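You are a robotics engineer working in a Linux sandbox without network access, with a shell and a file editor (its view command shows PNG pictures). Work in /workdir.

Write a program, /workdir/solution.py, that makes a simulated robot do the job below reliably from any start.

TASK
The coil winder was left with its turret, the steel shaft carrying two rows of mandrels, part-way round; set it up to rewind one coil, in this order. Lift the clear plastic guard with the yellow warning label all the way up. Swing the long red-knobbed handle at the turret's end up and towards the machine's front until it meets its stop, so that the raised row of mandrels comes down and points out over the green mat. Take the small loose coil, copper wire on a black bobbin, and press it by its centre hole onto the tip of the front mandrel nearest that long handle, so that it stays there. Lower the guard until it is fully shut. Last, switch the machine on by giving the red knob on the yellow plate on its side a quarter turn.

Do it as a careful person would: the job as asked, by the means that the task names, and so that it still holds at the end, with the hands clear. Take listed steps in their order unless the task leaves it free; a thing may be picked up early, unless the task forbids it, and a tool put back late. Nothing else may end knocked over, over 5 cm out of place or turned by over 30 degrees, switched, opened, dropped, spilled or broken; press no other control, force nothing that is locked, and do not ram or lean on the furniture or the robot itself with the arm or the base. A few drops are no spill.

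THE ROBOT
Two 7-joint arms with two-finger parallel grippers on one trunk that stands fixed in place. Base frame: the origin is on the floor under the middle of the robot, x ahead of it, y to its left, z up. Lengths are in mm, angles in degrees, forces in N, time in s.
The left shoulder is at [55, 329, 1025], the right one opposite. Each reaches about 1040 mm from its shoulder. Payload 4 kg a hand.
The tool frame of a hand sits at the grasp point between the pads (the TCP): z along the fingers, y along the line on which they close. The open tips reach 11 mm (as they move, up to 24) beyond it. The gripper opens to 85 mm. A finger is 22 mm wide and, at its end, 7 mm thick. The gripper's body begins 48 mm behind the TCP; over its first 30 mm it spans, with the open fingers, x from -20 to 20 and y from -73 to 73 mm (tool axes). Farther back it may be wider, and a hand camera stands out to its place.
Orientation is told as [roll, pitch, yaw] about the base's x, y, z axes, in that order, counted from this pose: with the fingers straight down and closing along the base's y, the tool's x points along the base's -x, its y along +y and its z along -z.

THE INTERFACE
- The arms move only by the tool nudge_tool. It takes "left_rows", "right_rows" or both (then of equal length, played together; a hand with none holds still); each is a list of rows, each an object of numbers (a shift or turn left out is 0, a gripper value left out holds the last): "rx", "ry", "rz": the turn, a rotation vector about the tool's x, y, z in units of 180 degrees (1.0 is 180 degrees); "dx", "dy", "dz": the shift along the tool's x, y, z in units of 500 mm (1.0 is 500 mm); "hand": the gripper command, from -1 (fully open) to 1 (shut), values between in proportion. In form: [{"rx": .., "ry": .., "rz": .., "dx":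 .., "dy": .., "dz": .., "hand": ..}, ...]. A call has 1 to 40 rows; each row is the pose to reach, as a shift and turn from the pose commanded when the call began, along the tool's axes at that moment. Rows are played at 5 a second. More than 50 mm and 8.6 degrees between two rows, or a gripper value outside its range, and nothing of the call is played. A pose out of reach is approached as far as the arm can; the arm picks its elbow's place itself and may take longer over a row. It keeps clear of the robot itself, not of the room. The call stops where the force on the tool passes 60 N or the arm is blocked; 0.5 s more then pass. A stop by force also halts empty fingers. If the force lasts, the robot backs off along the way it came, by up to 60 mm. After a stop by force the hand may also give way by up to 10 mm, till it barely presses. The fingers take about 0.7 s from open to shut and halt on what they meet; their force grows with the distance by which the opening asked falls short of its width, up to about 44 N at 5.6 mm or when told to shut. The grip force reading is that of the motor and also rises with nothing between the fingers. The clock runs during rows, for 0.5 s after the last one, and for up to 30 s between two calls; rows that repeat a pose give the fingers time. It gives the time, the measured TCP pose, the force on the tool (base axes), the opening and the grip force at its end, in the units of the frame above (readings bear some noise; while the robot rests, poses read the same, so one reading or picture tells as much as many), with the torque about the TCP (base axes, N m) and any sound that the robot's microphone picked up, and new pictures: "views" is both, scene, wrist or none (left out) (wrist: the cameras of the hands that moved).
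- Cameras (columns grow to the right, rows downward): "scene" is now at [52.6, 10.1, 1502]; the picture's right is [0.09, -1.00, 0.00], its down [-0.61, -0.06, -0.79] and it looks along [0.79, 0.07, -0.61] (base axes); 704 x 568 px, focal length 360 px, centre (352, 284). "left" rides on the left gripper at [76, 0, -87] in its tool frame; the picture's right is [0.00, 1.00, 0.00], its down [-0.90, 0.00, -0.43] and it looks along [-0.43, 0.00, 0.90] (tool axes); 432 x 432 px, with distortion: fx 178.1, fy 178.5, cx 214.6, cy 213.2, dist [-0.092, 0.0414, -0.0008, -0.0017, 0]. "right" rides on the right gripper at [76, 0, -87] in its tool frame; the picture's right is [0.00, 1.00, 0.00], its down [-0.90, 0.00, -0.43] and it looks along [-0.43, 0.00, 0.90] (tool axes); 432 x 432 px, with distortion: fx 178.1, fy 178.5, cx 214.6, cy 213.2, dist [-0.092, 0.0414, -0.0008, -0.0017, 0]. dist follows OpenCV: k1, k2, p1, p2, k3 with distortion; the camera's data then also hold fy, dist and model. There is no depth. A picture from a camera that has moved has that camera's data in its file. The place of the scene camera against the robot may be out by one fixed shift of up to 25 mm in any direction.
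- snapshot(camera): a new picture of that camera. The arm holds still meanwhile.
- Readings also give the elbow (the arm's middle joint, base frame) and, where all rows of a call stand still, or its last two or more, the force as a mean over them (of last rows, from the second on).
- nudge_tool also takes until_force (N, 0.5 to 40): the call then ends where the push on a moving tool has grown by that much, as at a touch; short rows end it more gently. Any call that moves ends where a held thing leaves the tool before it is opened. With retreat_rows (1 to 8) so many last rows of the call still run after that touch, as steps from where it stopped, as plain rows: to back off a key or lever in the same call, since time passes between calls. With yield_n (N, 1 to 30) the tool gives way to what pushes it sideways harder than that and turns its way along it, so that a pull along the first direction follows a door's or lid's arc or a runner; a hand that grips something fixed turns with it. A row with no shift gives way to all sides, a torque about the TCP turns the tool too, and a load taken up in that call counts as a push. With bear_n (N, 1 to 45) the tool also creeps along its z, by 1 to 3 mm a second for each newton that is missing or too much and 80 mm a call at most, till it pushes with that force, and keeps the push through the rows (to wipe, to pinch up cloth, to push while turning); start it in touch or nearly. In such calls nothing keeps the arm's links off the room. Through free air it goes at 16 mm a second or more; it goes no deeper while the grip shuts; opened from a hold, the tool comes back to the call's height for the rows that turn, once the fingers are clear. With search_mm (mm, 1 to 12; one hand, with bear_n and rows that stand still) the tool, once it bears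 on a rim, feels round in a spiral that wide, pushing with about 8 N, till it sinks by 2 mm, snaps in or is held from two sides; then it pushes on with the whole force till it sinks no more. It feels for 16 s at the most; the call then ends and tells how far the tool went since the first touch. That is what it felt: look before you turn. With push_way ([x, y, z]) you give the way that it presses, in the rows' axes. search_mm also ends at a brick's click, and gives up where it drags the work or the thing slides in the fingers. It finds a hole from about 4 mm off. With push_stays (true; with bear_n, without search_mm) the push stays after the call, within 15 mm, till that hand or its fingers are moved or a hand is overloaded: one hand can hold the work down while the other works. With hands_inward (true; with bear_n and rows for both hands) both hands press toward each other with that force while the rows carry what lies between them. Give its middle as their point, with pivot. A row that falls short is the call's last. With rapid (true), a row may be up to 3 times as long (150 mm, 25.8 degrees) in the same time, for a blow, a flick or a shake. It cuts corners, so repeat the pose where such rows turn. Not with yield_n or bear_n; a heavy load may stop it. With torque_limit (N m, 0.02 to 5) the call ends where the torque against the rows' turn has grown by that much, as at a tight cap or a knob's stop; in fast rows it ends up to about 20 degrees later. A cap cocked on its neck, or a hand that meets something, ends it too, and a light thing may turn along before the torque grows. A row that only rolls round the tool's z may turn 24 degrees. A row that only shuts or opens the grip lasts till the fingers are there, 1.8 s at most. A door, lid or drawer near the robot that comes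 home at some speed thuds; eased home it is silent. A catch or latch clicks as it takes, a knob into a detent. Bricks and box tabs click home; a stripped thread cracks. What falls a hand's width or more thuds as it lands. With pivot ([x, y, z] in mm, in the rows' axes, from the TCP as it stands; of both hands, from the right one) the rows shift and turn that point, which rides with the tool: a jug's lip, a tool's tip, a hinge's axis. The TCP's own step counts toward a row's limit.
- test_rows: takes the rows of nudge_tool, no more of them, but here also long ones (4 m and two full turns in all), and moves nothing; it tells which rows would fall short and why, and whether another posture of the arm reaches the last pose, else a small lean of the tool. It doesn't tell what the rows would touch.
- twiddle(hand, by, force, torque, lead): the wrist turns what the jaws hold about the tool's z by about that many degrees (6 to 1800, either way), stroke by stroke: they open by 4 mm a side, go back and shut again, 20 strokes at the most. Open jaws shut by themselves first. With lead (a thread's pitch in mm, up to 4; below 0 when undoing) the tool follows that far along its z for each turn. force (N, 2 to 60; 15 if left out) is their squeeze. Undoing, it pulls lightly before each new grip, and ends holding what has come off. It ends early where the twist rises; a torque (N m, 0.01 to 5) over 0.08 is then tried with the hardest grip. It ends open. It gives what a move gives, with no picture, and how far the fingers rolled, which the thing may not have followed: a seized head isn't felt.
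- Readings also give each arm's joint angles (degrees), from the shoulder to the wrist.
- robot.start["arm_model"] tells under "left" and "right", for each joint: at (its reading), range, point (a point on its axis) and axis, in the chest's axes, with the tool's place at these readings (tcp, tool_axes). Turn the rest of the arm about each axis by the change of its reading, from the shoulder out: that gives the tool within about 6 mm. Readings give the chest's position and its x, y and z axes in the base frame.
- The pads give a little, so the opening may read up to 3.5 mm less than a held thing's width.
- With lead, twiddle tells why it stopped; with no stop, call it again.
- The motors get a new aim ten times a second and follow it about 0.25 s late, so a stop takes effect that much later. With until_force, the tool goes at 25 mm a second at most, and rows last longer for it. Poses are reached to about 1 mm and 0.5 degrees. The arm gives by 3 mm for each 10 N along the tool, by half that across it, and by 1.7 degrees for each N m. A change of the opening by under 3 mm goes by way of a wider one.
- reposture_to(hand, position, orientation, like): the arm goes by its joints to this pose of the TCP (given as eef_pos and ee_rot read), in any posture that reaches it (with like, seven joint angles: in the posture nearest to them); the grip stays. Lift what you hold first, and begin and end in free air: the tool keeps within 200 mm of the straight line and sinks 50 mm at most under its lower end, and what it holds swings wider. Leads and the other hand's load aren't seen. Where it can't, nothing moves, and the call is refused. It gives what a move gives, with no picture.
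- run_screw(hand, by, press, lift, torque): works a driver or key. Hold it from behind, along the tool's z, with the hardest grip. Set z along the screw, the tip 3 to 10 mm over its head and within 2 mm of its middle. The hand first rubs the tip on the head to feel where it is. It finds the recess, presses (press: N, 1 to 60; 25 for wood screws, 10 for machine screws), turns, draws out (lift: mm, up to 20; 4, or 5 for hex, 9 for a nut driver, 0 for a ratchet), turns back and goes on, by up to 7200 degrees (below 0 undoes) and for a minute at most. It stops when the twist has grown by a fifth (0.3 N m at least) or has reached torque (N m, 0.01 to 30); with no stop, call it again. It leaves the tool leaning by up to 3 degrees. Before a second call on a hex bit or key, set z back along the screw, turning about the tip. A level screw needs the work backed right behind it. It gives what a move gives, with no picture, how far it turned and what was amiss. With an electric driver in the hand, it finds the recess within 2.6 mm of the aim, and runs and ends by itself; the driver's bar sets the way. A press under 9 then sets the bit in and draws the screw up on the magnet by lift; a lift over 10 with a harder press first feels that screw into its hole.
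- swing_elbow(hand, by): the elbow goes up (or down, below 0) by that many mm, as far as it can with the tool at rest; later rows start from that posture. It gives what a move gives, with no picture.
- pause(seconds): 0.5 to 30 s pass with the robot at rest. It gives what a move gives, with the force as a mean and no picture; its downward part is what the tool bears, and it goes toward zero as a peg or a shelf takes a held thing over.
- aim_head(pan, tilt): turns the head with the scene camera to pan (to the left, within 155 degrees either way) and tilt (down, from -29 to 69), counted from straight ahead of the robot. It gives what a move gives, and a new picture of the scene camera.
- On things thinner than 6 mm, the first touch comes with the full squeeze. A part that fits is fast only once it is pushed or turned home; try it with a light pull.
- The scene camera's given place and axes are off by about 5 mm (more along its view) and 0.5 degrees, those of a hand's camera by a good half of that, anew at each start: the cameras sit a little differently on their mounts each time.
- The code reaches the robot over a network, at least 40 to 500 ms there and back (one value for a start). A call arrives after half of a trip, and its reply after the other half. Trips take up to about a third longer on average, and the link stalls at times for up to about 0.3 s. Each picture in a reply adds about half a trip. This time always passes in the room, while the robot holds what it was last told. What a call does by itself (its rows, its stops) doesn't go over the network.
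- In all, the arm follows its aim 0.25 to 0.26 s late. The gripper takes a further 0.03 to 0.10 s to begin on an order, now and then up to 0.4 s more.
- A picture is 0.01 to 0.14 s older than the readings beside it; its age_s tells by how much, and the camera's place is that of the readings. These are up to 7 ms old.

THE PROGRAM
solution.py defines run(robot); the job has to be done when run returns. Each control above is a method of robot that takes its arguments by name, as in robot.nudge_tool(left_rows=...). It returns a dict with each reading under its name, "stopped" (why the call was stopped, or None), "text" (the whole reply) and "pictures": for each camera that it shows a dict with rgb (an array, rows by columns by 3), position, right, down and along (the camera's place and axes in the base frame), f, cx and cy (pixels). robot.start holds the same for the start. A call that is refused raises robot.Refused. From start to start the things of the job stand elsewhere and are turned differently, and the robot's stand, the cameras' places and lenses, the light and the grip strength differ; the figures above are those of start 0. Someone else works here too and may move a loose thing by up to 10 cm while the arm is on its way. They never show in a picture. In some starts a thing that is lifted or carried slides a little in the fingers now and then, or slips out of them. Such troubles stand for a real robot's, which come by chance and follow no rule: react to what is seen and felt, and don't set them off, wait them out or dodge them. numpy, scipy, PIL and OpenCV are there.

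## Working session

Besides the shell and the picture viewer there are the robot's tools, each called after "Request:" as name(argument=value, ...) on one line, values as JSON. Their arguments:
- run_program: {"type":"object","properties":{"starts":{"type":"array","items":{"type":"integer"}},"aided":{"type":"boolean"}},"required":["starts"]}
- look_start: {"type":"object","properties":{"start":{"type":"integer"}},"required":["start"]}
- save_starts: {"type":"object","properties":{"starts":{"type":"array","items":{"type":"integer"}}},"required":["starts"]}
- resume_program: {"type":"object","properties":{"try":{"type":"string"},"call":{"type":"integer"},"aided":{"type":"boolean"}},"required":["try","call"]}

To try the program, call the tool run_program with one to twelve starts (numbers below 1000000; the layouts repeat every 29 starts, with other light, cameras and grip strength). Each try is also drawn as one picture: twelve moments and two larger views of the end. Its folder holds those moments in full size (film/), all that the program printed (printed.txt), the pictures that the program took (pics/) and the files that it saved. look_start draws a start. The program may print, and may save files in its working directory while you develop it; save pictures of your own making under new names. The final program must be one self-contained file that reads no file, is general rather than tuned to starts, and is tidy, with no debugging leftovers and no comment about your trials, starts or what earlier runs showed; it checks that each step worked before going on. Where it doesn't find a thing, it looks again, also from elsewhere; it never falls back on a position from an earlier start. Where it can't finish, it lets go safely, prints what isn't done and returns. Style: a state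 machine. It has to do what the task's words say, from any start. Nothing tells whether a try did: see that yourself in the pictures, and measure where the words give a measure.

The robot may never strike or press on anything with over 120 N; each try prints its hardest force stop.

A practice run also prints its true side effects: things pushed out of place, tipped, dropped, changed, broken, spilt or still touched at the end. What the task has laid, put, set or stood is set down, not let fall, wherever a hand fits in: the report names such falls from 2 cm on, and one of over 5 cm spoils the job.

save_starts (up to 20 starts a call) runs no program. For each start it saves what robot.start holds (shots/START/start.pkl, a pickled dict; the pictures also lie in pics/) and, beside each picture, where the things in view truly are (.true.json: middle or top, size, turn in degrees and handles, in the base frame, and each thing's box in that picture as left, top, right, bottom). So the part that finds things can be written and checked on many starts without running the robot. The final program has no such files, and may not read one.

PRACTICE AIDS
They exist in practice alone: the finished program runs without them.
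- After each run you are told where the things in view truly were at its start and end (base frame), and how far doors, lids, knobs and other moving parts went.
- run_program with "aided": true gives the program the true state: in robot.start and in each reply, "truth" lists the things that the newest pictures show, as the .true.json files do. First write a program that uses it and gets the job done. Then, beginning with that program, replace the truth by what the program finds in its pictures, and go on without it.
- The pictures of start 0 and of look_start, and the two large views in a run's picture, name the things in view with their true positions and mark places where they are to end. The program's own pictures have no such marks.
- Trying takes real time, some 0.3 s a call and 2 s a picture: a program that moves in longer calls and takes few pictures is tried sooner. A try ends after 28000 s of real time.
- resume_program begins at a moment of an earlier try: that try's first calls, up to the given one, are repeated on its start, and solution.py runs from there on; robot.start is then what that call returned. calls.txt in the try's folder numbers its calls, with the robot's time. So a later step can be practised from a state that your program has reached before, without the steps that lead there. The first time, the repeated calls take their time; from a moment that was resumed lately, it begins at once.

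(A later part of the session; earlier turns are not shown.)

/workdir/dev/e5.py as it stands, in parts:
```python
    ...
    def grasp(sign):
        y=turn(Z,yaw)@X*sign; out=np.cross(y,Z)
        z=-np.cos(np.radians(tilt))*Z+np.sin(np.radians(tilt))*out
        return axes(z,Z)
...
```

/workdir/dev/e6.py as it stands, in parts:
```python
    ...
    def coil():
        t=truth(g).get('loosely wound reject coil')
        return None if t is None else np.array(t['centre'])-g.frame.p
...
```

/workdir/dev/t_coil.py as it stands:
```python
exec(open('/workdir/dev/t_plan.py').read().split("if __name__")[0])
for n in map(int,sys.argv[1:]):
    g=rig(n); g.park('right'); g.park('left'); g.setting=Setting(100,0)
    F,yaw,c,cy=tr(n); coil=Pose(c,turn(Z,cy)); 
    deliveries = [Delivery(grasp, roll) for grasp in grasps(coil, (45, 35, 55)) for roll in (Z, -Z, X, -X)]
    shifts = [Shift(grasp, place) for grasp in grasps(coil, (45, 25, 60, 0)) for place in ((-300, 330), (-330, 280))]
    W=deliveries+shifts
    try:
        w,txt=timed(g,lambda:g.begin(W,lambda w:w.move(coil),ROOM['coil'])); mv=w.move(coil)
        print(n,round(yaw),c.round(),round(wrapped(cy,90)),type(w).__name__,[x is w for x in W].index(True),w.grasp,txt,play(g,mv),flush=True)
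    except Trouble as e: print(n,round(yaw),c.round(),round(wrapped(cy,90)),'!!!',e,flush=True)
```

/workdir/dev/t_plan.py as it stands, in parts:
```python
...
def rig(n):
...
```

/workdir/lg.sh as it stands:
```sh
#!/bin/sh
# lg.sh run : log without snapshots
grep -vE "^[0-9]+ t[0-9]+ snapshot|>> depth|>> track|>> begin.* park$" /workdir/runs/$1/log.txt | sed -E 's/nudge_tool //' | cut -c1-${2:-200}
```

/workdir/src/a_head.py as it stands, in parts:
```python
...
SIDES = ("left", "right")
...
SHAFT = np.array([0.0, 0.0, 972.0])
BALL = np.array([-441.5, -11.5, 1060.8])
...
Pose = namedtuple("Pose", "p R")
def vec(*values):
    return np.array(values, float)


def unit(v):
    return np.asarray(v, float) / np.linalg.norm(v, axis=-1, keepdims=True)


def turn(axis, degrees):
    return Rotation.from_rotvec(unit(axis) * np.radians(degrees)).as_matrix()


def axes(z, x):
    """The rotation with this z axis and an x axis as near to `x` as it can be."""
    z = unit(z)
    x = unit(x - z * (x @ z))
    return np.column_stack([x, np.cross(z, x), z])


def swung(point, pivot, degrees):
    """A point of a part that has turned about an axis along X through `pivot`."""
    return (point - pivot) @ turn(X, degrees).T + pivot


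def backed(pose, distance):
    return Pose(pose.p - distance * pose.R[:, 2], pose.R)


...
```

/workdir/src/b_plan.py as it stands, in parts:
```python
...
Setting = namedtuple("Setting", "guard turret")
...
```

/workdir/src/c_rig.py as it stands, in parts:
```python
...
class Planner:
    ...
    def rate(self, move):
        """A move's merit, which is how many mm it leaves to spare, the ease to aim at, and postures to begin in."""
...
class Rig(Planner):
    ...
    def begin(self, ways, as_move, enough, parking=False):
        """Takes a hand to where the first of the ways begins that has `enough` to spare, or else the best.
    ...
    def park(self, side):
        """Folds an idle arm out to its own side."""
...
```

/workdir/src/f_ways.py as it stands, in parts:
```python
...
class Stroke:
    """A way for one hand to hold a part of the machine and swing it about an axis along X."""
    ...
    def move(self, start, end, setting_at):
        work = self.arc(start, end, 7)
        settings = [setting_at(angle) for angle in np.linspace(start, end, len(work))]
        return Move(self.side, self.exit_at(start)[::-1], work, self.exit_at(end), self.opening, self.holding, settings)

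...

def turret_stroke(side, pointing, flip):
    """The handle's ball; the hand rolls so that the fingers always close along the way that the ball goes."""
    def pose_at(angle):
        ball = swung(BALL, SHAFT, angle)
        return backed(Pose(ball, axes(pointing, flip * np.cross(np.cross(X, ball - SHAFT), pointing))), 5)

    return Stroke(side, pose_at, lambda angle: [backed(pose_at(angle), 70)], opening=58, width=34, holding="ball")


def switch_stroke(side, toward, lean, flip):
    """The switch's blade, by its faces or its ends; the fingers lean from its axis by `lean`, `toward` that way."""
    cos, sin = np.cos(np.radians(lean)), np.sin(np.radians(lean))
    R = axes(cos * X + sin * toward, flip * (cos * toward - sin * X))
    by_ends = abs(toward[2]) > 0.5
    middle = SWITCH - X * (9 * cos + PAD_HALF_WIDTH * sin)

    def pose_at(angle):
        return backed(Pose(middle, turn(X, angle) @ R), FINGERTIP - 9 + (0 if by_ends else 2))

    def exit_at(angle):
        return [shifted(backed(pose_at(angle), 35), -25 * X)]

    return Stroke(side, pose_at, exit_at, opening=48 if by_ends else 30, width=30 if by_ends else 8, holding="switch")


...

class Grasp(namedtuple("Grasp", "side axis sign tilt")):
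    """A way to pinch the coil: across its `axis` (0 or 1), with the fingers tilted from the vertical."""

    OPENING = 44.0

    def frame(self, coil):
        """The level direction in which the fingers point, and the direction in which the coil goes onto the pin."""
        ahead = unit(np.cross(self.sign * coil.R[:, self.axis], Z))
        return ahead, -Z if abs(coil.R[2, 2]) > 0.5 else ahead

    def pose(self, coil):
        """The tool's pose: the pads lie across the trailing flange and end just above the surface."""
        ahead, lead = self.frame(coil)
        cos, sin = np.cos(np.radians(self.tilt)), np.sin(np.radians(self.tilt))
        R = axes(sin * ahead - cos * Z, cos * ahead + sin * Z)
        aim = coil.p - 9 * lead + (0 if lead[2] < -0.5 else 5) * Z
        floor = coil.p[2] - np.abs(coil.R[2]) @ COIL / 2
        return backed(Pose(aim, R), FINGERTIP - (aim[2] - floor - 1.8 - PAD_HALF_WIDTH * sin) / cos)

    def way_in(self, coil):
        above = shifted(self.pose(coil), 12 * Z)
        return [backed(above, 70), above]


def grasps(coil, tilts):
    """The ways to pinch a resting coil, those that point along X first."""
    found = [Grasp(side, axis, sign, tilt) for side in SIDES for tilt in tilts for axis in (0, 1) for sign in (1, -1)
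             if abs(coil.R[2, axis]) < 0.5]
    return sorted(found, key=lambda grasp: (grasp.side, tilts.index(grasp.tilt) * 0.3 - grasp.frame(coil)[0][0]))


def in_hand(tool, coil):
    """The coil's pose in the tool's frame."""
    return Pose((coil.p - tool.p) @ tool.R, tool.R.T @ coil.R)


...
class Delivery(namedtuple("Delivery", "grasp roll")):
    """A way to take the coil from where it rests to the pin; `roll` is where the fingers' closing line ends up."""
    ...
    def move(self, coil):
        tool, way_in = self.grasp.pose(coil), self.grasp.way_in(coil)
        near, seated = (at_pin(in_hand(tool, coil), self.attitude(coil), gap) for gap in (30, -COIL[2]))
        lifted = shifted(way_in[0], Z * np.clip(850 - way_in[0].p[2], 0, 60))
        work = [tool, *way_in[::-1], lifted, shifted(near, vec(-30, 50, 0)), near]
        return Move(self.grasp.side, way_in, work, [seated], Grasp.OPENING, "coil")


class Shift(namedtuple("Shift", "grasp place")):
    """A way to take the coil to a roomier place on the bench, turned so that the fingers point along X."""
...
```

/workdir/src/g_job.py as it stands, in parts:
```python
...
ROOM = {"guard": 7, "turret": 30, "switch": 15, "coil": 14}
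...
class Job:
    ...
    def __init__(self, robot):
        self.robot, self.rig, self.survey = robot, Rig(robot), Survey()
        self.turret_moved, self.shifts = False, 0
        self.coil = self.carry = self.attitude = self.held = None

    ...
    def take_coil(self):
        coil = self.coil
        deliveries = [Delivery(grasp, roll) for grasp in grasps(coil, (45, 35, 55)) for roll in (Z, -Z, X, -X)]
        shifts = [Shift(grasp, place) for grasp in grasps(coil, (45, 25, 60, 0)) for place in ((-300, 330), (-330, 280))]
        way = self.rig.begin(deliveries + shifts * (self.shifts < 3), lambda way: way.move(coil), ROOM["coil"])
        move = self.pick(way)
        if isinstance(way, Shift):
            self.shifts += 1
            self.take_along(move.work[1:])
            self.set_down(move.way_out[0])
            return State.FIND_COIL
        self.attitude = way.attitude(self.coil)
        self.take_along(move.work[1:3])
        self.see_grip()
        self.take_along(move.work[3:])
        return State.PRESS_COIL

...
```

```bash
cd /workdir; ./lg.sh 016_start13 215 | sed -E 's/ switch=0.0//; s/ z\[[^]]*\]//'; cat v/coil.txt
```

```text
  >> learn (0.4s) [677.2, -608.51, -44.48, 81.65] doubt [14.9, 15.56, 0.52, 1.51] seen [('s', 'ball', 32), ('s', 'plate', 24), ('s', 'label', 29), ('s', 'mat', 48)]
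  >> learn (1.4s) [661.01, -611.07, -44.76, 81.39] doubt [2.92, 3.82, 0.28, 0.93] seen [('l', 'mat', 28), ('r', 'ball', 32), ('r', 'plate', 25)]
  >> find_machine (2.0s) ======== -> SIZE_UP
   ?? dq 6 miss 1 from [-95.0, 5.0, -24.0, 87.0, 2.0, 89.0, -110.0] want [-101.0, -4.0, -17.0, 63.0, 42.0, 76.0, -95.0] got [-95.0, -4.0, -12.0, 63.0, 43.0, 76.0, -96.0]
8 t22 travel right ok calls 5 routes 1 cpu 2 wanted 32 gap 78 ease 53 p[-421.0, -592.0, 1175.0] q[-28.0, -20.0, 54.0, 99.0, 30.0, 65.0, 153.0]
12 t37 travel left ok calls 4 routes 1 cpu 1 wanted 32 gap 47 ease 36 p[-489.0, -47.0, 1009.0] q[59.0, 33.0, -22.0, 117.0, -22.0, -42.0, 0.0]
  >> begin (3.3s) Move #0 left  merit 46.7 
  >> learn (0.8s) [661.78, -613.4, -44.8, 80.91] doubt [1.11, 0.86, 0.16, 0.56] seen [('l', 'ball', 32), ('l', 'plate', 25), ('l', 'mat', 43)]
  >> size_up (4.1s) ======== -> RAISE_GUARD
17 t51 travel left ok calls 4 routes 1 cpu 1 wanted 32 gap 334 ease 52 p[-1362.0, 562.0, 1177.0] q[-142.0, 48.0, -131.0, 96.0, 67.0, 100.0, 122.0]
18 t53 right rows2 p[-422.3, -591.1, 1175.0] F[0.6, 0.1, 0.1] T[0.01, 0.01, -0.01] w27.7  guard=-0.0 handle=80.0 coil=[-287.5, 323.9, 719.0],6.0,0
21 t64 travel right ok calls 3 routes 1 cpu 1 wanted 32 gap 7 ease 35 p[-284.0, -149.0, 1186.0] q[6.0, -28.0, 7.0, 121.0, 47.0, 54.0, 119.0]
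  >> begin (2.0s) Stroke #0 right  merit 0.0 
  >> learn (0.5s) [661.16, -613.38, -44.88, 80.82] doubt [0.57, 0.84, 0.1, 0.55] seen [('r', 'label', 22)]
23 t69 right rows18 p[-144.2, -174.2, 1128.2] F[0.5, 0.2, -0.6] T[-0.01, -0.03, -0.04] w27.7  guard=-0.0 handle=80.0 coil=[-287.5, 323.9, 719.0],6.0,0
24 t70 right rows2 p[-144.1, -173.5, 1128.3] F[0.4, 2.0, 0.6] T[0.01, -0.03, 0.09] w10.1  guard=-0.0 handle=80.0 coil=[-287.5, 323.9, 719.0],6.0,0
25 t79 right rows40 p[-144.1, -306.3, 1240.7] F[0.7, 15.9, 8.6] T[0.09, -0.13, 0.27] w10.1  guard=92.3 handle=80.0 coil=[-287.5, 323.9, 719.0],6.0,0
26 t80 right rows4 p[-144.2, -309.8, 1240.4] F[0.2, 15.1, 8.7] T[0.11, -0.2, 0.35] w10.1  guard=94.0 handle=80.0 coil=[-287.5, 323.9, 719.0],6.0,0
27 t82 right rows7 p[-144.1, -317.0, 1239.0] F[0.0, 12.7, 8.0] T[0.08, -0.22, 0.37] w10.1  guard=97.5 handle=80.0 coil=[-287.5, 323.9, 719.0],6.0,0
28 t84 right rows7 p[-144.4, -322.1, 1237.8] F[-0.5, 14.1, 10.3] T[-0.09, -0.18, 0.05] w10.1  guard=100.0 handle=80.0 coil=[-287.5, 323.9, 719.0],6.0,0
29 t86 right rows7 p[-144.4, -322.2, 1237.3] F[3.2, 21.6, 13.4] T[-0.06, -0.45, 0.17] w10.1  guard=100.0 handle=80.0 coil=[-287.5, 323.9, 719.0],6.0,0
30 t88 right rows6 p[-144.4, -322.2, 1237.3] F[0.9, 2.0, 3.0] T[-0.01, -0.01, 0.02] w10.1  guard=100.0 handle=80.0 coil=[-287.5, 323.9, 719.0],6.0,0
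31 t89 right rows2 p[-144.4, -323.3, 1236.3] F[0.3, 0.3, 0.2] T[0.05, 0.01, 0.0] w27.7  guard=100.0 handle=80.0 coil=[-287.5, 323.9, 719.0],6.0,0
32 t93 right rows16 p[-284.9, -380.0, 1253.9] F[-0.6, -0.4, -0.1] T[-0.01, 0.01, -0.05] w27.7  guard=100.0 handle=80.0 coil=[-287.5, 323.9, 719.0],6.0,0
  >> gauge (0.0s) guard 99.9 ['r', 's'] each [np.float64(99.7), np.float64(100.0)]
36 t99 travel right ok calls 2 routes 1 cpu 0 wanted 32 gap 50 ease 65 p[-310.0, -497.0, 1174.0] q[-2.0, -23.0, 55.0, 99.0, 34.0, 68.0, 149.0]
  >> gauge (0.0s) guard 99.9 ['r', 's'] each [np.float64(99.7), np.float64(99.9)]
  >> learn (0.6s) [661.13, -613.41, -44.89, 80.81] doubt [0.56, 0.8, 0.1, 0.54] seen [('r', 'label', 22)]
  >> raise_guard (3.8s) ======== -> SWING_TURRET
38 t102 left rows2 p[-1362.7, 561.4, 1177.3] F[0.1, 0.4, -0.2] T[0.0, 0.03, -0.01] w58.3  guard=100.0 handle=80.0 coil=[-287.5, 323.9, 719.0],6.0,0
42 t116 travel left ok calls 4 routes 1 cpu 1 wanted 32 gap 74 ease 53 p[-493.0, -74.0, 1025.0] q[40.0, 44.0, -67.0, 93.0, -90.0, -52.0, 10.0]
  >> begin (1.3s) Stroke #0 left  merit 53.0 
  >> learn (0.9s) [661.13, -613.72, -44.91, 80.47] doubt [0.38, 0.57, 0.08, 0.31] seen [('l', 'ball', 32), ('l', 'plate', 10), ('l', 'label', 14)]
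44 t120 left rows10 p[-443.8, -86.2, 979.3] F[0.2, -0.4, -0.9] T[0.03, -0.01, 0.02] w58.3  guard=100.0 handle=80.0 coil=[-287.9, 324.0, 719.0],6.0,0
45 t121 left rows2 p[-445.0, -86.1, 978.3] F[-3.3, 0.2, 0.1] T[0.17, 0.31, -0.13] w34.2  guard=100.0 handle=79.9 coil=[-287.9, 324.0, 719.0],6.0,0
46 t130 left rows40 p[-438.8, -18.1, 1070.2] F[11.9, -7.3, 6.0] T[-0.38, -0.1, -0.14] w34.2  guard=100.0 handle=4.5 coil=[-287.9, 324.0, 719.0],6.0,0
47 t132 left rows5 p[-439.2, -14.2, 1071.1] F[11.4, -6.1, 6.4] T[-0.52, -0.04, -0.12] w34.2  guard=100.0 handle=2.2 coil=[-287.9, 324.0, 719.0],6.0,0
48 t134 left rows7 p[-439.5, -10.7, 1071.3] F[11.5, -7.2, 5.0] T[0.18, -0.15, 0.09] w34.2  | heard: click guard=100.0 handle=-0.0 coil=[-287.9, 324.0, 719.0],6.0,0
49 t136 left rows7 p[-439.9, -10.4, 1070.8] F[11.7, -13.7, 4.1] T[0.07, -0.18, 0.26] w34.2  guard=100.0 handle=-0.0 coil=[-287.9, 324.0, 719.0],6.0,0
50 t137 left rows5 p[-439.8, -10.4, 1070.8] F[-2.8, 0.4, 0.6] T[-0.04, -0.04, -0.15] w34.2  guard=100.0 handle=0.0 coil=[-287.9, 324.0, 719.0],6.0,0
51 t138 left rows2 p[-438.9, -10.2, 1070.8] F[-0.0, -0.6, -0.1] T[0.01, -0.0, -0.03] w57.9  guard=100.0 handle=0.0 coil=[-287.9, 324.0, 719.0],6.0,0
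52 t141 left rows8 p[-493.1, 4.2, 1113.3] F[0.1, 0.1, -0.4] T[0.01, 0.03, -0.01] w57.9  guard=100.0 handle=0.0 coil=[-287.9, 324.0, 719.0],6.0,0
  >> gauge (0.0s) turret 1.6 ['l', 's'] each [np.float64(1.5), None]
58 t154 travel left ok calls 4 routes 1 cpu 1 wanted 32 gap 332 ease 44 p[-1364.0, 560.0, 1174.0] q[-18.0, -17.0, 49.0, 100.0, -157.0, -62.0, -21.0]
  >> gauge (0.0s) turret 1.5 ['l', 's'] each [np.float64(1.5), np.float64(1.4)]
  >> learn (1.3s) [660.99, -613.51, -44.84, 80.46] doubt [0.26, 0.46, 0.06, 0.32] seen [('l', 'ball', 29), ('l', 'plate', 25), ('l', 'mat', 43)]
  >> swing_turret (4.6s) ======== -> FIND_COIL
  >> gauge (0.0s) coil None ['s'] each [None]
  >> coil_spots (0.2s) [[-296.0, 316.0, 710.0]]
64 t172 travel left ok calls 4 routes 1 cpu 1 wanted 32 gap 42 ease 99 p[-403.0, 316.0, 764.0] q[47.0, 72.0, 18.0, 110.0, 8.0, -76.0, -17.0]
  >> begin (0.9s) Move #0 left  merit 42.5 
  >> learn (1.3s) [661.16, -612.61, -44.76, 80.21] doubt [0.23, 0.38, 0.05, 0.3] seen [('l', 'mat', 51)]
  >> coil_spots (0.1s) [[-298.0, 322.0, 710.0], [-258.0, 100.0, 800.0]]
  >> fit (0.9s) [-286.3, 322.2, 719.5] x[0.63, 0.77, 0.0] misfit 0.11
  >> find_coil (3.6s) ======== -> TAKE_COIL
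66 t177 left rows2 p[-401.5, 315.9, 764.6] F[0.4, -0.4, -0.1] T[0.01, -0.01, 0.01] w44.3  guard=100.0 handle=0.0 coil=[-286.3, 323.9, 719.0],6.0,0
68 t182 travel left ok calls 2 routes 1 cpu 1 wanted 32 gap 19 ease 74 p[-328.0, 356.0, 799.0] q[37.0, 70.0, 37.0, 60.0, 90.0, -66.0, -73.0]
  >> begin (1.1s) Delivery #0  Delivery(grasp=Grasp(side='left', axis=0, sign=1, tilt=45), roll=array([0., 0., 1.])) merit 19.2 
  >> fit (0.1s) [-286.5, 322.5, 719.5] x[0.63, 0.77, 0.0] misfit 0.06
70 t185 left rows9 p[-292.8, 325.7, 747.1] F[0.2, 0.5, 0.1] T[0.0, 0.0, 0.01] w44.3  guard=100.0 handle=0.0 coil=[-286.3, 323.9, 719.0],6.0,0
  >> fit (0.1s) [-287.2, 322.6, 719.5] x[0.62, 0.79, 0.0] misfit 0.15
72 t186 left rows2 p[-292.5, 326.5, 747.1] F[-1.0, -0.3, 0.6] T[0.01, -0.0, 0.03] w44.3  guard=100.0 handle=0.0 coil=[-286.3, 323.9, 719.0],6.0,0
73 t188 left rows5 p[-292.7, 327.6, 734.1] F[0.1, -0.2, 0.0] T[0.01, 0.04, -0.01] w44.3  guard=100.0 handle=0.0 coil=[-286.3, 323.9, 719.0],6.0,0
74 t189 left rows2 p[-292.5, 327.8, 734.7] F[-0.5, -0.1, 0.7] T[-0.02, 0.04, -0.02] w25.9  guard=100.0 handle=0.0 coil=[-287.0, 323.2, 720.0],6.0,0
75 t190 left rows2 p[-293.1, 326.7, 746.8] F[-0.3, 0.8, -0.1] T[-0.01, -0.01, -0.02] w25.9  guard=100.0 handle=0.0 coil=[-287.0, 321.8, 732.0],6.0,0
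76 t192 left rows6 p[-331.1, 357.2, 796.2] F[-0.7, 0.1, -0.2] T[0.02, 0.01, 0.01] w25.9  guard=100.0 handle=0.0 coil=[-325.1, 353.1, 781.0],6.0,0
  >> fit (0.0s) [-325.9, 351.2, 780.3] x[0.61, 0.79, -0.01] misfit 0.26
  >> see_grip (0.1s) [-5.7, 1.4, 16.8] x[-0.01, -1.0, -0.01]
78 t194 left rows5 p[-331.2, 357.7, 851.2] F[0.2, -0.9, -0.5] T[-0.04, -0.01, 0.03] w25.9  guard=100.0 handle=0.0 coil=[-325.1, 353.1, 836.0],6.0,0
79 t198 left rows21 p[-263.1, 232.3, 937.5] F[-0.3, -0.6, 0.2] T[-0.01, -0.01, -0.01] w25.9  guard=100.0 handle=0.0 coil=[-256.3, 217.0, 937.0],-50.0,90
80 t200 left rows5 p[-231.6, 181.3, 935.5] F[0.6, -0.1, 0.1] T[-0.01, -0.01, -0.02] w25.9  guard=100.0 handle=0.0 coil=[-224.0, 166.0, 935.0],-59.0,90
  >> take_coil (1.3s) ======== -> PRESS_COIL
  >> fit (0.1s) [-225.1, 166.0, 936.2] x[0.01, -0.0, -1.0] misfit 0.60
  >> see_grip (0.1s) [-6.2, 0.7, 15.5] x[0.01, -1.0, 0.01]
82 t202 left rows5 p[-234.5, 160.1, 937.6] F[-0.9, -0.6, -0.1] T[-0.01, 0.05, -0.01] w25.9  guard=100.0 handle=0.0 coil=[-226.9, 144.8, 938.0],-69.0,90
83 t203 left rows3 p[-231.5, 159.8, 936.5] F[0.4, 0.5, -0.4] T[-0.03, -0.06, 0.01] w25.9  guard=100.0 handle=0.0 coil=[-224.1, 144.8, 936.0],-71.0,90
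84 t206 left rows34 p[-233.3, 151.6, 935.7] F[0.8, 0.8, 0.4] T[-0.03, -0.06, -0.02] w25.9 {'until_force': 4} STOP the force on the tool changed by as much guard=100.0 handle=0.0 coil=[-225.6, 1
85 t210 left rows4 p[-235.4, 142.9, 937.1] F[-0.1, 2.3, -0.2] T[0.02, 0.02, -0.06] w25.9 {'bear_n': 22, 'search_mm': 7} STOP it sank and bears again, or is held from guard=100.0 handle=-0.0 coi
86 t216 left rows33 p[-234.1, 132.7, 936.9] F[0.6, 3.0, -0.4] T[0.01, -0.01, -0.08] w25.9 {'until_force': 28} STOP the force on the tool changed by as much guard=100.0 handle=-0.0 coil=[-225.6,
87 t222 left rows33 p[-234.0, 132.6, 936.8] F[-2.7, 3.1, 0.3] T[-0.06, 0.02, -0.09] w25.9 {'until_force': 34} STOP the force on the tool changed by as much guard=100.0 handle=0.0 coil=[-225.6, 
88 t223 left rows2 p[-234.1, 131.5, 936.9] F[-0.4, 0.1, -0.3] T[0.04, -0.02, -0.02] w43.6  guard=100.0 handle=0.0 coil=[-225.6, 117.9, 937.0],-135.0,90
89 t226 left rows11 p[-233.8, 177.0, 936.5] F[-0.3, 0.3, -0.7] T[0.01, -0.01, -0.02] w44.1  guard=100.0 handle=0.0 coil=[-225.6, 117.9, 937.0],-135.0,90
90 t227 left rows5 p[-271.6, 210.7, 937.9] F[-0.4, 0.1, -0.5] T[-0.01, 0.01, 0.0] w44.1  guard=100.0 handle=0.0 coil=[-225.6, 117.9, 937.0],-135.0,90
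  >> press_coil (0.1s) ======== -> CHECK_COIL
92 t233 travel left ok calls 2 routes 1 cpu 1 wanted 32 gap 48 ease 99 p[-347.0, 137.0, 956.0] q[71.0, 60.0, 21.0, 106.0, -13.0, -73.0, -20.0]
  >> begin (0.6s) Move #0 left  merit 48.1 
  >> learn (1.3s) [661.15, -612.67, -44.77, 80.18] doubt [0.24, 0.41, 0.06, 0.31] seen [('l', 'label', 23), ('l', 'mat', 7)]
  >> gauge (0.0s) coil 22.4 ['l'] each [np.float64(22.4)]
  >> check_coil (1.9s) ======== -> SHUT_GUARD
97 t248 travel left ok calls 4 routes 1 cpu 1 wanted 32 gap 330 ease 73 p[-1362.0, 564.0, 1175.0] q[1.0, -25.0, 55.0, 100.0, 38.0, 69.0, 146.0]
99 t254 travel right ok calls 2 routes 1 cpu 1 wanted 32 gap 7 ease 35 p[-285.0, -380.0, 1255.0] q[17.0, -82.0, 59.0, 116.0, 2.0, 36.0, 140.0]
  >> begin (2.0s) Stroke #0 right  merit 0.0 
  >> learn (1.1s) [661.15, -612.62, -44.77, 80.19] doubt [0.24, 0.41, 0.06, 0.3] seen [('r', 'label', 24)]
101 t260 right rows18 p[-142.3, -321.3, 1239.8] F[0.1, 0.1, 0.1] T[-0.01, 0.03, 0.0] w27.7  guard=100.0 handle=0.0 coil=[-225.6, 117.9, 937.0],-135.0,90
102 t261 right rows2 p[-142.3, -321.1, 1239.1] F[-0.1, 0.8, -0.4] T[-0.04, -0.04, -0.03] w10.0  guard=100.0 handle=0.0 coil=[-225.6, 117.9, 937.0],-135.0,90
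103 t270 right rows40 p[-141.8, -173.9, 1132.4] F[-3.8, -0.4, 1.1] T[-0.18, -0.05, -0.03] w10.0  guard=2.2 handle=0.0 coil=[-225.6, 117.9, 937.0],-135.0,90
104 t271 right rows4 p[-141.7, -173.8, 1130.2] F[-0.6, -0.6, -1.3] T[-0.03, 0.0, 0.15] w10.0  guard=1.1 handle=0.0 coil=[-225.6, 117.9, 937.0],-135.0,90
105 t273 right rows7 p[-141.7, -173.3, 1127.5] F[-1.8, -1.0, 6.3] T[0.11, -0.22, -0.23] w10.0  guard=-0.0 handle=0.0 coil=[-225.6, 117.9, 937.0],-135.0,90
106 t275 right rows7 p[-141.6, -173.0, 1127.1] F[-3.5, -1.3, 14.4] T[0.16, -0.13, -0.44] w10.0  guard=-0.0 handle=0.0 coil=[-225.6, 117.9, 937.0],-135.0,90
107 t276 right rows5 p[-141.7, -172.9, 1127.1] F[-2.7, -1.5, -1.9] T[0.03, -0.06, -0.06] w10.0  guard=-0.0 handle=0.0 coil=[-225.6, 117.9, 937.0],-135.0,90
108 t278 right rows2 p[-140.8, -172.6, 1128.4] F[0.3, 0.1, 0.1] T[-0.01, 0.0, 0.0] w27.6  guard=-0.0 handle=0.0 coil=[-225.6, 117.9, 937.0],-135.0,90
109 t281 right rows16 p[-284.2, -148.1, 1180.3] F[-0.1, -0.4, -0.2] T[-0.04, -0.02, 0.02] w27.6  guard=-0.0 handle=0.0 coil=[-225.6, 117.9, 937.0],-135.0,90
  >> gauge (0.0s) guard -1.8 ['r', 's'] each [np.float64(-1.8), None]
112 t286 travel right ok calls 1 routes 1 cpu 1 wanted 32 gap 50 ease 74 p[-309.0, -499.0, 1177.0] q[3.0, -26.0, 56.0, 98.0, 38.0, 70.0, 146.0]
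  >> gauge (0.0s) guard -1.7 ['r', 's'] each [np.float64(-1.8), np.float64(-1.6)]
  >> learn (1.3s) [661.11, -612.75, -44.79, 80.14] doubt [0.23, 0.4, 0.05, 0.3] seen [('r', 'label', 22)]
  >> shut_guard (5.1s) ======== -> SWITCH_ON
  >> gauge (0.0s) switch 3.8 ['s'] each [np.float64(3.8)]
115 t291 right rows2 p[-309.0, -498.6, 1176.7] F[-0.5, -0.1, -0.5] T[0.04, 0.01, 0.02] w47.6  guard=-0.0 handle=0.0 coil=[-225.7, 118.0, 937.0],-135.0,90
   ?? dq 1 miss 5 from [-129.0, -14.0, 6.0, 91.0, 44.0, 66.0, 3.0] want [-120.0, -9.0, -7.0, 107.0, -2.0, 68.0, -49.0] got [-121.0, -8.0, -8.0, 108.0, -2.0, 67.0, -49.0]
120 t313 travel right ok calls 5 routes 1 cpu 4 wanted 13 gap 23 ease 15 p[-398.0, -310.0, 987.0] q[-124.0, -23.0, -18.0, 141.0, -41.0, 54.0, -96.0]
  >> begin (6.0s) Stroke #66 right  merit 17.4 
  >> learn (1.2s) [661.2, -612.69, -44.78, 80.11] doubt [0.22, 0.4, 0.05, 0.29] seen [('r', 'plate', 24)]
122 t316 right rows9 p[-355.6, -307.9, 957.6] F[-0.6, 0.0, 0.5] T[-0.0, -0.03, -0.01] w47.6  guard=-0.0 handle=0.0 coil=[-225.8, 117.9, 937.0],-135.0,90
123 t318 right rows2 p[-355.6, -308.0, 957.6] F[-0.6, 0.4, -0.5] T[0.01, 0.06, -0.17] w31.8  guard=-0.0 handle=0.0 coil=[-225.8, 117.9, 937.0],-135.0,90 switch=0.1
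124 t326 right rows40 p[-355.5, -320.8, 945.0] F[0.9, 2.8, 0.4] T[-0.05, -0.22, 0.0] w31.8  | heard: click guard=-0.0 handle=0.0 coil=[-225.8, 117.9, 937.0],-135.0,90 switch=90.0
125 t328 right rows2 p[-355.5, -320.8, 945.0] F[0.9, 3.2, -0.2] T[-0.06, -0.28, 0.0] w31.8  guard=-0.0 handle=0.0 coil=[-225.8, 117.9, 937.0],-135.0,90 switch=90.0
126 t329 right rows7 p[-355.4, -321.3, 944.5] F[0.5, 3.7, 1.4] T[-0.81, -0.14, 0.15] w31.8  guard=-0.0 handle=0.0 coil=[-225.8, 117.9, 937.0],-135.0,90 switch=90.0
127 t331 right rows3 p[-355.4, -321.3, 944.5] F[0.5, 5.7, 0.9] T[-0.3, -0.06, 0.08] w31.8  guard=-0.0 handle=0.0 coil=[-225.8, 117.9, 937.0],-135.0,90 switch=90.0
128 t332 right rows2 p[-355.5, -321.2, 944.5] F[0.4, 0.1, -0.1] T[-0.02, -0.04, 0.01] w48.1  guard=-0.0 handle=0.0 coil=[-225.8, 117.9, 937.0],-135.0,90 switch=90.0
129 t334 right rows7 p[-397.0, -352.2, 943.4] F[0.5, 0.2, -0.2] T[0.02, 0.02, 0.01] w48.1  guard=-0.0 handle=0.0 coil=[-225.8, 117.9, 937.0],-135.0,90 switch=90.0
  >> gauge (0.0s) switch 88.6 ['r', 's'] each [np.float64(89.2), np.float64(86.9)]
135 t350 travel right ok calls 4 routes 1 cpu 1 wanted 32 gap 87 ease 36 p[-419.0, -589.0, 1174.0] q[-160.0, 49.0, -131.0, 96.0, 68.0, 102.0, 120.0]
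  >> gauge (0.0s) switch 87.8 ['r', 's'] each [np.float64(89.2), np.float64(85.4)]
  >> learn (1.3s) [661.18, -612.58, -44.78, 80.01] doubt [0.22, 0.39, 0.05, 0.25] seen [('r', 'ball', 29), ('r', 'plate', 25), ('r', 'mat', 16)]
  >> switch_on (9.8s) ======== -> LOOK_OVER
  >> gauge (0.0s) guard -1.8 ['s'] each [np.float64(-1.8)]
  >> gauge (0.0s) turret 1.5 ['s'] each [np.float64(1.5)]
  >> gauge (0.0s) switch 85.8 ['s'] each [np.float64(85.8)]
  >> gauge (0.0s) coil 18.8 ['s'] each [np.float64(18.8)]
  >> look_over (0.1s) ======== -> DONE
0 0 [-276.  404.  719.] 28 Delivery 0 Grasp(side='left', axis=0, sign=1, tilt=45) [rows 35 routes 1 gen 1 least [70. 46.] 1s] gap 19 ease 53 q [ 20.  46.  23. 131. -17. -33. -19.] park [rows 52 routes 1 gen 1 least [-7. 66.] 1s]
1 0 [-280.  380.  719.] -39 Delivery 0 Grasp(side='left', axis=0, sign=1, tilt=45) [rows 34 routes 1 gen 1 least [68. 51.] 1s] gap 19 ease 74 q [-16.  53.  27. 102. -90.  62. 142.] park [rows 45 routes 1 gen 1 least [-0. 35.] 1s]
2 0 [-283.  232.  719.] 43 Delivery 4 Grasp(side='left', axis=0, sign=1, tilt=45) [rows 30 routes 1 gen 1 least [38. 51.] 1s] gap 17 ease 53 q [ -5.  51.  33. 114. -94.  66. 152.] park [rows 41 routes 1 gen 1 least [-4. 37.] 0s]
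3 0 [-276.  326.  719.] -44 Delivery 0 Grasp(side='left', axis=1, sign=1, tilt=45) [rows 31 routes 1 gen 1 least [64. 75.] 1s] gap 19 ease 37 q [101. -81. 105. 106.  60.  32.  34.] park [rows 44 routes 1 gen 1 least [ 2. 47.] 1s]
4 0 [-294.  369.  719.] -17 Delivery 0 Grasp(side='left', axis=0, sign=1, tilt=45) [rows 50 routes 1 gen 1 least [59. 38.] 1s] gap 19 ease 46 q [-44.  47. -21. 130.  37. -31.  13.] park [rows 44 routes 1 gen 1 least [-3. 34.] 1s]
5 0 [-313.  124.  719.] 27 !!! the arms find no room for it
6 0 [-313.  357.  719.] 9 Delivery 0 Grasp(side='left', axis=1, sign=1, tilt=45) [rows 32 routes 1 gen 1 least [70. 31.] 1s] gap 19 ease 31 q [-33.  47. -24. 141.  -9. -51.  23.] park [rows 43 routes 1 gen 1 least [-5. 40.] 1s]
7 0 [-316.  391.  719.] 36 Delivery 0 Grasp(side='left', axis=1, sign=-1, tilt=45) [rows 38 routes 1 gen 1 least [64. 38.] 1s] gap 19 ease 49 q [ 28.  48.  35. 135. -11. -32. -36.] park [rows 56 routes 1 gen 1 least [-4. 37.] 1s]
8 0 [-304.  270.  719.] -19 Delivery 0 Grasp(side='left', axis=0, sign=-1, tilt=45) [rows 35 routes 1 gen 1 least [64. 37.] 1s] gap 19 ease 37 q [   8.   47.   29.  138. -136.   59.  160.] park [rows 47 routes 1 gen 1 least [ 1. 37.] 1s]
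9 0 [-287.  289.  719.] 23 Delivery 8 Grasp(side='left', axis=0, sign=-1, tilt=45) [rows 30 routes 1 gen 1 least [70. 36.] 2s] gap 19 ease 77 q [-16.  58.  19.  84. -68.  70. 138.] park [rows 42 routes 1 gen 1 least [-3. 33.] 1s]
10 -45 [-281.  235.  719.] 11 Shift 100 Grasp(side='left', axis=0, sign=1, tilt=60) [rows 48 routes 1 gen 1 least [24. 56.] 9s] gap 9 ease 78 q [ 27.  65. -23.  97. -19. -44.  30.] park [rows 51 routes 1 gen 1 least [61. 36.] 1s]
11 0 [-277.  325.  719.] -40 Delivery 0 Grasp(side='left', axis=1, sign=-1, tilt=45) [rows 29 routes 1 gen 1 least [70. 50.] 1s] gap 19 ease 74 q [-11.  55.  33. 101. -92.  67. 141.] park [rows 44 routes 1 gen 1 least [ 1. 59.] 1s]
12 0 [-317.  343.  719.] -10 Delivery 0 Grasp(side='left', axis=0, sign=1, tilt=45) [rows 48 routes 1 gen 1 least [40. 36.] 1s] gap 19 ease 52 q [-30.  44.   1. 136.  40. -45.  -1.] park [rows 53 routes 1 gen 1 least [ 0. 43.] 1s]
13 -45 [-287.  324.  719.] -39 Delivery 0 Grasp(side='left', axis=0, sign=1, tilt=45) [rows 46 routes 1 gen 1 least [70. 33.] 1s] gap 19 ease 74 q [ 35.  69.  32.  60. -86.  63. 107.] park [rows 51 routes 1 gen 1 least [-2. 76.] 1s]
14 0 [-312.  169.  719.] -35 Delivery 16 Grasp(side='left', axis=0, sign=1, tilt=55) [rows 41 routes 1 gen 1 least [32. 32.] 7s] gap 11 ease 64 q [-44.  60. -30. 135.  38. -42.  33.] park [rows 46 routes 1 gen 1 least [-2. 63.] 1s]
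15 0 [-279.  288.  719.] 38 Delivery 4 Grasp(side='left', axis=0, sign=-1, tilt=45) [rows 54 routes 1 gen 1 least [70. 37.] 1s] gap 19 ease 63 q [-68.  82. -74.  85.  42.  43.  58.] park [rows 44 routes 1 gen 1 least [-0. 65.] 1s]
16 0 [-307.  227.  719.] 5 Delivery 0 Grasp(side='left', axis=1, sign=1, tilt=45) [rows 45 routes 1 gen 1 least [34. 36.] 1s] gap 17 ease 54 q [ 10.  44.  15. 133.   7. -42. -16.] park [rows 52 routes 1 gen 1 least [ 2. 39.] 1s]
17 0 [-309.  295.  719.] 29 Delivery 0 Grasp(side='left', axis=0, sign=-1, tilt=45) [rows 44 routes 1 gen 1 least [35. 58.] 1s] gap 14 ease 63 q [-14.  49. -27. 126. -50. -52.  27.] park [rows 45 routes 1 gen 1 least [-2. 54.] 1s]
18 0 [-299.  263.  719.] -43 Delivery 0 Grasp(side='left', axis=0, sign=-1, tilt=45) [rows 54 routes 1 gen 1 least [70. 36.] 1s] gap 19 ease 47 q [-76.  75. -69. 110.  57.  24.  34.] park [rows 42 routes 1 gen 1 least [ 0. 39.] 1s]
19 0 [-276.  294.  719.] -25 Delivery 0 Grasp(side='left', axis=1, sign=1, tilt=45) [rows 37 routes 1 gen 1 least [69. 44.] 1s] gap 19 ease 68 q [-67.  67. -61. 123. -40. -20. 109.] park [rows 51 routes 1 gen 2 least [-4. 60.] 1s]
20 0 [-279.  335.  719.] -25 Delivery 0 Grasp(side='left', axis=1, sign=1, tilt=45) [rows 51 routes 1 gen 1 least [70. 37.] 1s] gap 19 ease 57 q [-67.  64. -52. 106.  44.   5.  28.] park [rows 41 routes 1 gen 1 least [-4. 50.] 1s]
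21 0 [-298.  415.  719.] -20 Delivery 0 Grasp(side='left', axis=0, sign=1, tilt=45) [rows 29 routes 1 gen 1 least [ 70. 100.] 1s] gap 19 ease 50 q [ 96. -63. 127. 113.  13.   6.  65.] park [rows 43 routes 1 gen 1 least [-5. 53.] 1s]
22 0 [-294.  312.  719.] -11 Delivery 0 Grasp(side='left', axis=1, sign=-1, tilt=45) [rows 34 routes 1 gen 1 least [70. 46.] 1s] gap 19 ease 36 q [140. -49. 151. 138.   7. -41.  32.] park [rows 43 routes 1 gen 1 least [ 0. 41.] 1s]
23 0 [-310.  413.  719.] -41 Delivery 0 Grasp(side='left', axis=1, sign=-1, tilt=45) [rows 29 routes 1 gen 1 least [46. 62.] 1s] gap 19 ease 74 q [-35.  53.  13.  94. -73.  59. 139.] park [rows 48 routes 1 gen 1 least [-2. 38.] 1s]
24 0 [-296.  258.  719.] 0 Delivery 12 Grasp(side='left', axis=0, sign=1, tilt=45) [rows 30 routes 1 gen 1 least [55. 49.] 2s] gap 19 ease 44 q [-26.  66.  15.  60. -49.  89. 142.] park [rows 66 routes 1 gen 1 least [-3. 83.] 1s]
25 0 [-285.  249.  719.] 17 Delivery 12 Grasp(side='left', axis=0, sign=-1, tilt=45) [rows 58 routes 1 gen 1 least [67. 39.] 2s] gap 19 ease 50 q [-65.  86. -80.  78.  41.  63.  75.] park [rows 43 routes 1 gen 1 least [-4. 41.] 0s]
26 0 [-312.  310.  719.] 19 Delivery 0 Grasp(side='left', axis=1, sign=1, tilt=45) [rows 47 routes 1 gen 1 least [51. 32.] 1s] gap 19 ease 32 q [ -0.  44.   7. 140.  -8. -48.  -8.] park [rows 52 routes 1 gen 1 least [-3. 61.] 0s]
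27 0 [-312.  193.  719.] 13 Delivery 0 Grasp(side='left', axis=0, sign=1, tilt=45) [rows 38 routes 1 gen 1 least [33. 45.] 1s] gap 17 ease 47 q [ 53.  49.  35. 126. -16. -23. -33.] park [rows 62 routes 1 gen 1 least [-2. 36.] 1s]
28 0 [-288.  329.  719.] -32 Delivery 0 Grasp(side='left', axis=1, sign=1, tilt=45) [rows 52 routes 1 gen 1 least [70. 38.] 1s] gap 19 ease 34 q [-67.  67. -57. 108.  60.   9.  15.] park [rows 43 routes 1 gen 1 least [-5. 36.] 0s]
```

```bash
cd /workdir && python3 - <<'EOF'
def sub(path, old, new):
    s=open(path).read(); assert s.count(old)==1,(path,old[:60],s.count(old)); open(path,'w').write(s.replace(old,new))
s=open('src/f_ways.py').read()
a=s.index('def turret_stroke('); b=s.index('def switch_stroke(')
s=s[:a]+'''def turret_stroke(side, pointing, flip):
    """The handle's ball, gripped across its path; `pointing` is where the fingers point at the front stop."""
    R = axes(pointing, flip * np.cross(np.cross(X, BALL - SHAFT), pointing))

    def pose_at(angle):
        return backed(Pose(swung(BALL, SHAFT, angle), turn(X, angle) @ R), 5)

    return Stroke(side, pose_at, lambda angle: [backed(pose_at(angle), 70)], opening=58, width=34, holding="ball")


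'''+s[b:]
a=s.index('class Grasp('); b=s.index('    def pose(self, coil):')
s=s[:a]+'''def is_upright(coil):
    return abs(coil.R[2, 2]) > 0.5


def heading(coil):
    """A level direction square to the coil's sides; if the coil lies, along its hole."""
    return unit(np.cross(coil.R[:, int(abs(coil.R[2, 0]) > 0.5)], Z))


class Grasp(namedtuple("Grasp", "side bearing tilt")):
    """A way to pinch the coil: the fingers point at a `bearing` from its heading, tilted from the vertical."""

    OPENING = 44.0

    def frame(self, coil):
        """The level direction in which the fingers point, and the direction in which the coil goes onto the pin."""
        ahead = turn(Z, self.bearing) @ heading(coil)
        return ahead, -Z if is_upright(coil) else ahead

'''+s[b:]
a=s.index('def grasps('); b=s.index('def in_hand(')
s=s[:a]+'''def grasps(coil, tilts, askew=False):
    """The ways to pinch a resting coil, square to its sides or askew, those that point along X first."""
    to_x = -np.degrees(np.arctan2(*heading(coil)[1::-1]))
    bearings = to_x + vec(0, -15, 15, -30, 30) if askew else range(0, 360, 90 if is_upright(coil) else 180)
    found = [Grasp(side, bearing, tilt) for side in SIDES for tilt in tilts for bearing in bearings]
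    return sorted(found, key=lambda grasp: (grasp.side, tilts.index(grasp.tilt) * 0.3 - grasp.frame(coil)[0][0]))


'''+s[b:]
s+='''

def deliveries(coil):
    return [Delivery(grasp, roll) for grasp in grasps(coil, (45, 35, 55)) for roll in (Z, -Z, X, -X)]


def shifts(coil):
    return [Shift(grasp, place) for askew in (False, True) for grasp in grasps(coil, (45, 60, 25, 0), askew)
            for place in ((-300, 330), (-330, 280))]
'''
open('src/f_ways.py','w').write(s)
sub('src/g_job.py','''        coil = self.coil
        deliveries = [Delivery(grasp, roll) for grasp in grasps(coil, (45, 35, 55)) for roll in (Z, -Z, X, -X)]
        shifts = [Shift(grasp, place) for grasp in grasps(coil, (45, 25, 60, 0)) for place in ((-300, 330), (-330, 280))]
        way = self.rig.begin(deliveries + shifts * (self.shifts < 3), lambda way: way.move(coil), ROOM["coil"])
''','''        ways = deliveries(self.coil) + (shifts(self.coil) if self.shifted < 3 else [])
        way = self.rig.begin(ways, lambda way: way.move(self.coil), ROOM["coil"])
''')
sub('src/g_job.py','self.shifts += 1','self.shifted += 1')
sub('src/g_job.py','self.turret_moved, self.shifts = False, 0','self.turret_moved, self.shifted = False, 0')
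s=open('dev/t_coil.py').read()
a=s.index('    deliveries ='); b=s.index('    try:')
open('dev/t_coil.py','w').write(s[:a]+'    W=deliveries(coil)+shifts(coil)\n'+s[b:])
EOF
cat > dev/t_tur.py <<'EOF'
exec(open('/workdir/dev/t_plan.py').read().split("if __name__")[0])
G=[]
for n in (0,1,2,11,5,15,10,13):
    g=rig(n); g.park('right'); g.park('left'); g.setting=Setting(100,80); G.append(g)
for y in map(float,sys.argv[1:]):
  for z in (0,-0.3,-0.6,-1):
    print(y,z,[[round(g.rate(turret_stroke('left',vec(1,y,z),f).move(80,0,lambda x:g.setting._replace(turret=x)))[0]) for f in (-1,1)] for g in G],flush=True)
EOF
export OMP_NUM_THREADS=1; (python3 -W ignore dev/t_tur.py -1.3 -0.9 > v/a.txt & (python3 -W ignore dev/t_tur.py -0.6 -0.3 0; python3 -W ignore dev/t_coil.py 5 10 14) > v/b.txt; wait); cat v/a.txt v/b.txt
```

```text
-1.3 0 [[0, 0], [0, 0], [0, 0], [0, 0], [0, 0], [4, 4], [77, 77], [57, 30]]
-1.3 -0.3 [[0, 0], [9, 9], [0, 0], [13, 14], [0, 0], [30, 30], [73, 73], [11, 10]]
-1.3 -0.6 [[13, 13], [52, 52], [14, 15], [51, 48], [25, 26], [48, 32], [70, 70], [0, 0]]
-1.3 -1 [[27, 27], [45, 45], [31, 28], [48, 48], [38, 38], [54, 53], [71, 66], [0, 0]]
-0.9 0 [[0, 0], [0, 0], [0, 0], [0, 0], [0, 0], [0, 0], [80, 77], [40, 13]]
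-0.9 -0.3 [[0, 0], [0, 0], [0, 0], [0, 0], [0, 0], [0, 0], [76, 71], [0, 0]]
-0.9 -0.6 [[15, 15], [41, 38], [1, 2], [41, 42], [2, 2], [40, 43], [71, 45], [0, 0]]
-0.9 -1 [[13, 12], [29, 32], [16, 15], [28, 28], [22, 23], [33, 34], [21, 21], [0, 0]]
-0.6 0 [[0, 0], [0, 0], [0, 0], [0, 0], [0, 0], [0, 0], [83, 71], [18, 0]]
-0.6 -0.3 [[0, 0], [0, 0], [0, 0], [0, 0], [0, 0], [0, 0], [67, 47], [0, 0]]
-0.6 -0.6 [[20, 18], [28, 28], [17, 17], [30, 31], [1, 1], [27, 35], [34, 8], [0, 0]]
-0.6 -1 [[20, 20], [30, 27], [12, 12], [28, 25], [11, 18], [20, 27], [0, 0], [0, 0]]
-0.3 0 [[0, 0], [0, 0], [0, 0], [0, 0], [0, 0], [0, 0], [61, 61], [4, 0]]
-0.3 -0.3 [[20, 19], [37, 36], [0, 0], [0, 0], [0, 0], [0, 0], [32, 32], [0, 0]]
-0.3 -0.6 [[10, 11], [41, 42], [32, 32], [33, 33], [21, 18], [19, 20], [5, 0], [0, 0]]
-0.3 -1 [[18, 19], [34, 34], [30, 31], [40, 41], [31, 13], [29, 29], [0, 0], [0, 0]]
0.0 0 [[26, 26], [37, 45], [19, 26], [30, 35], [0, 0], [0, 0], [36, 36], [0, 0]]
0.0 -0.3 [[24, 26], [35, 35], [34, 31], [49, 46], [22, 21], [36, 37], [22, 22], [0, 0]]
0.0 -0.6 [[0, 0], [9, 9], [17, 17], [35, 38], [34, 34], [48, 42], [0, 0], [0, 0]]
0.0 -1 [[0, 0], [23, 21], [6, 6], [29, 22], [25, 19], [38, 38], [0, 0], [0, 0]]
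5 0 [-313.  124.  719.] 27 Shift 162 Grasp(side='left', bearing=np.float64(-132.0), tilt=45) [rows 55 routes 1 gen 1 least [42. 34.] 6s] gap 16 ease 34 q [ -42.   70.  -65.  140.  148.   62. -107.] park [rows 47 routes 1 gen 1 least [65. 57.] 1s]
10 -45 [-281.  235.  719.] 11 Shift 172 Grasp(side='left', bearing=np.float64(-26.0), tilt=60) [rows 46 routes 1 gen 1 least [35. 54.] 8s] gap 15 ease 87 q [ -5.  81. -57.  88.  -6. -15.  76.] park [rows 48 routes 1 gen 1 least [55. 44.] 1s]
14 0 [-312.  169.  719.] -35 Shift 160 Grasp(side='left', bearing=np.float64(35.0), tilt=45) [rows 60 routes 1 gen 1 least [29. 32.] 7s] gap 19 ease 24 q [ -4.  49. -28. 140. -30. -58.  22.] park [rows 35 routes 1 gen 1 least [71. 51.] 0s]
```

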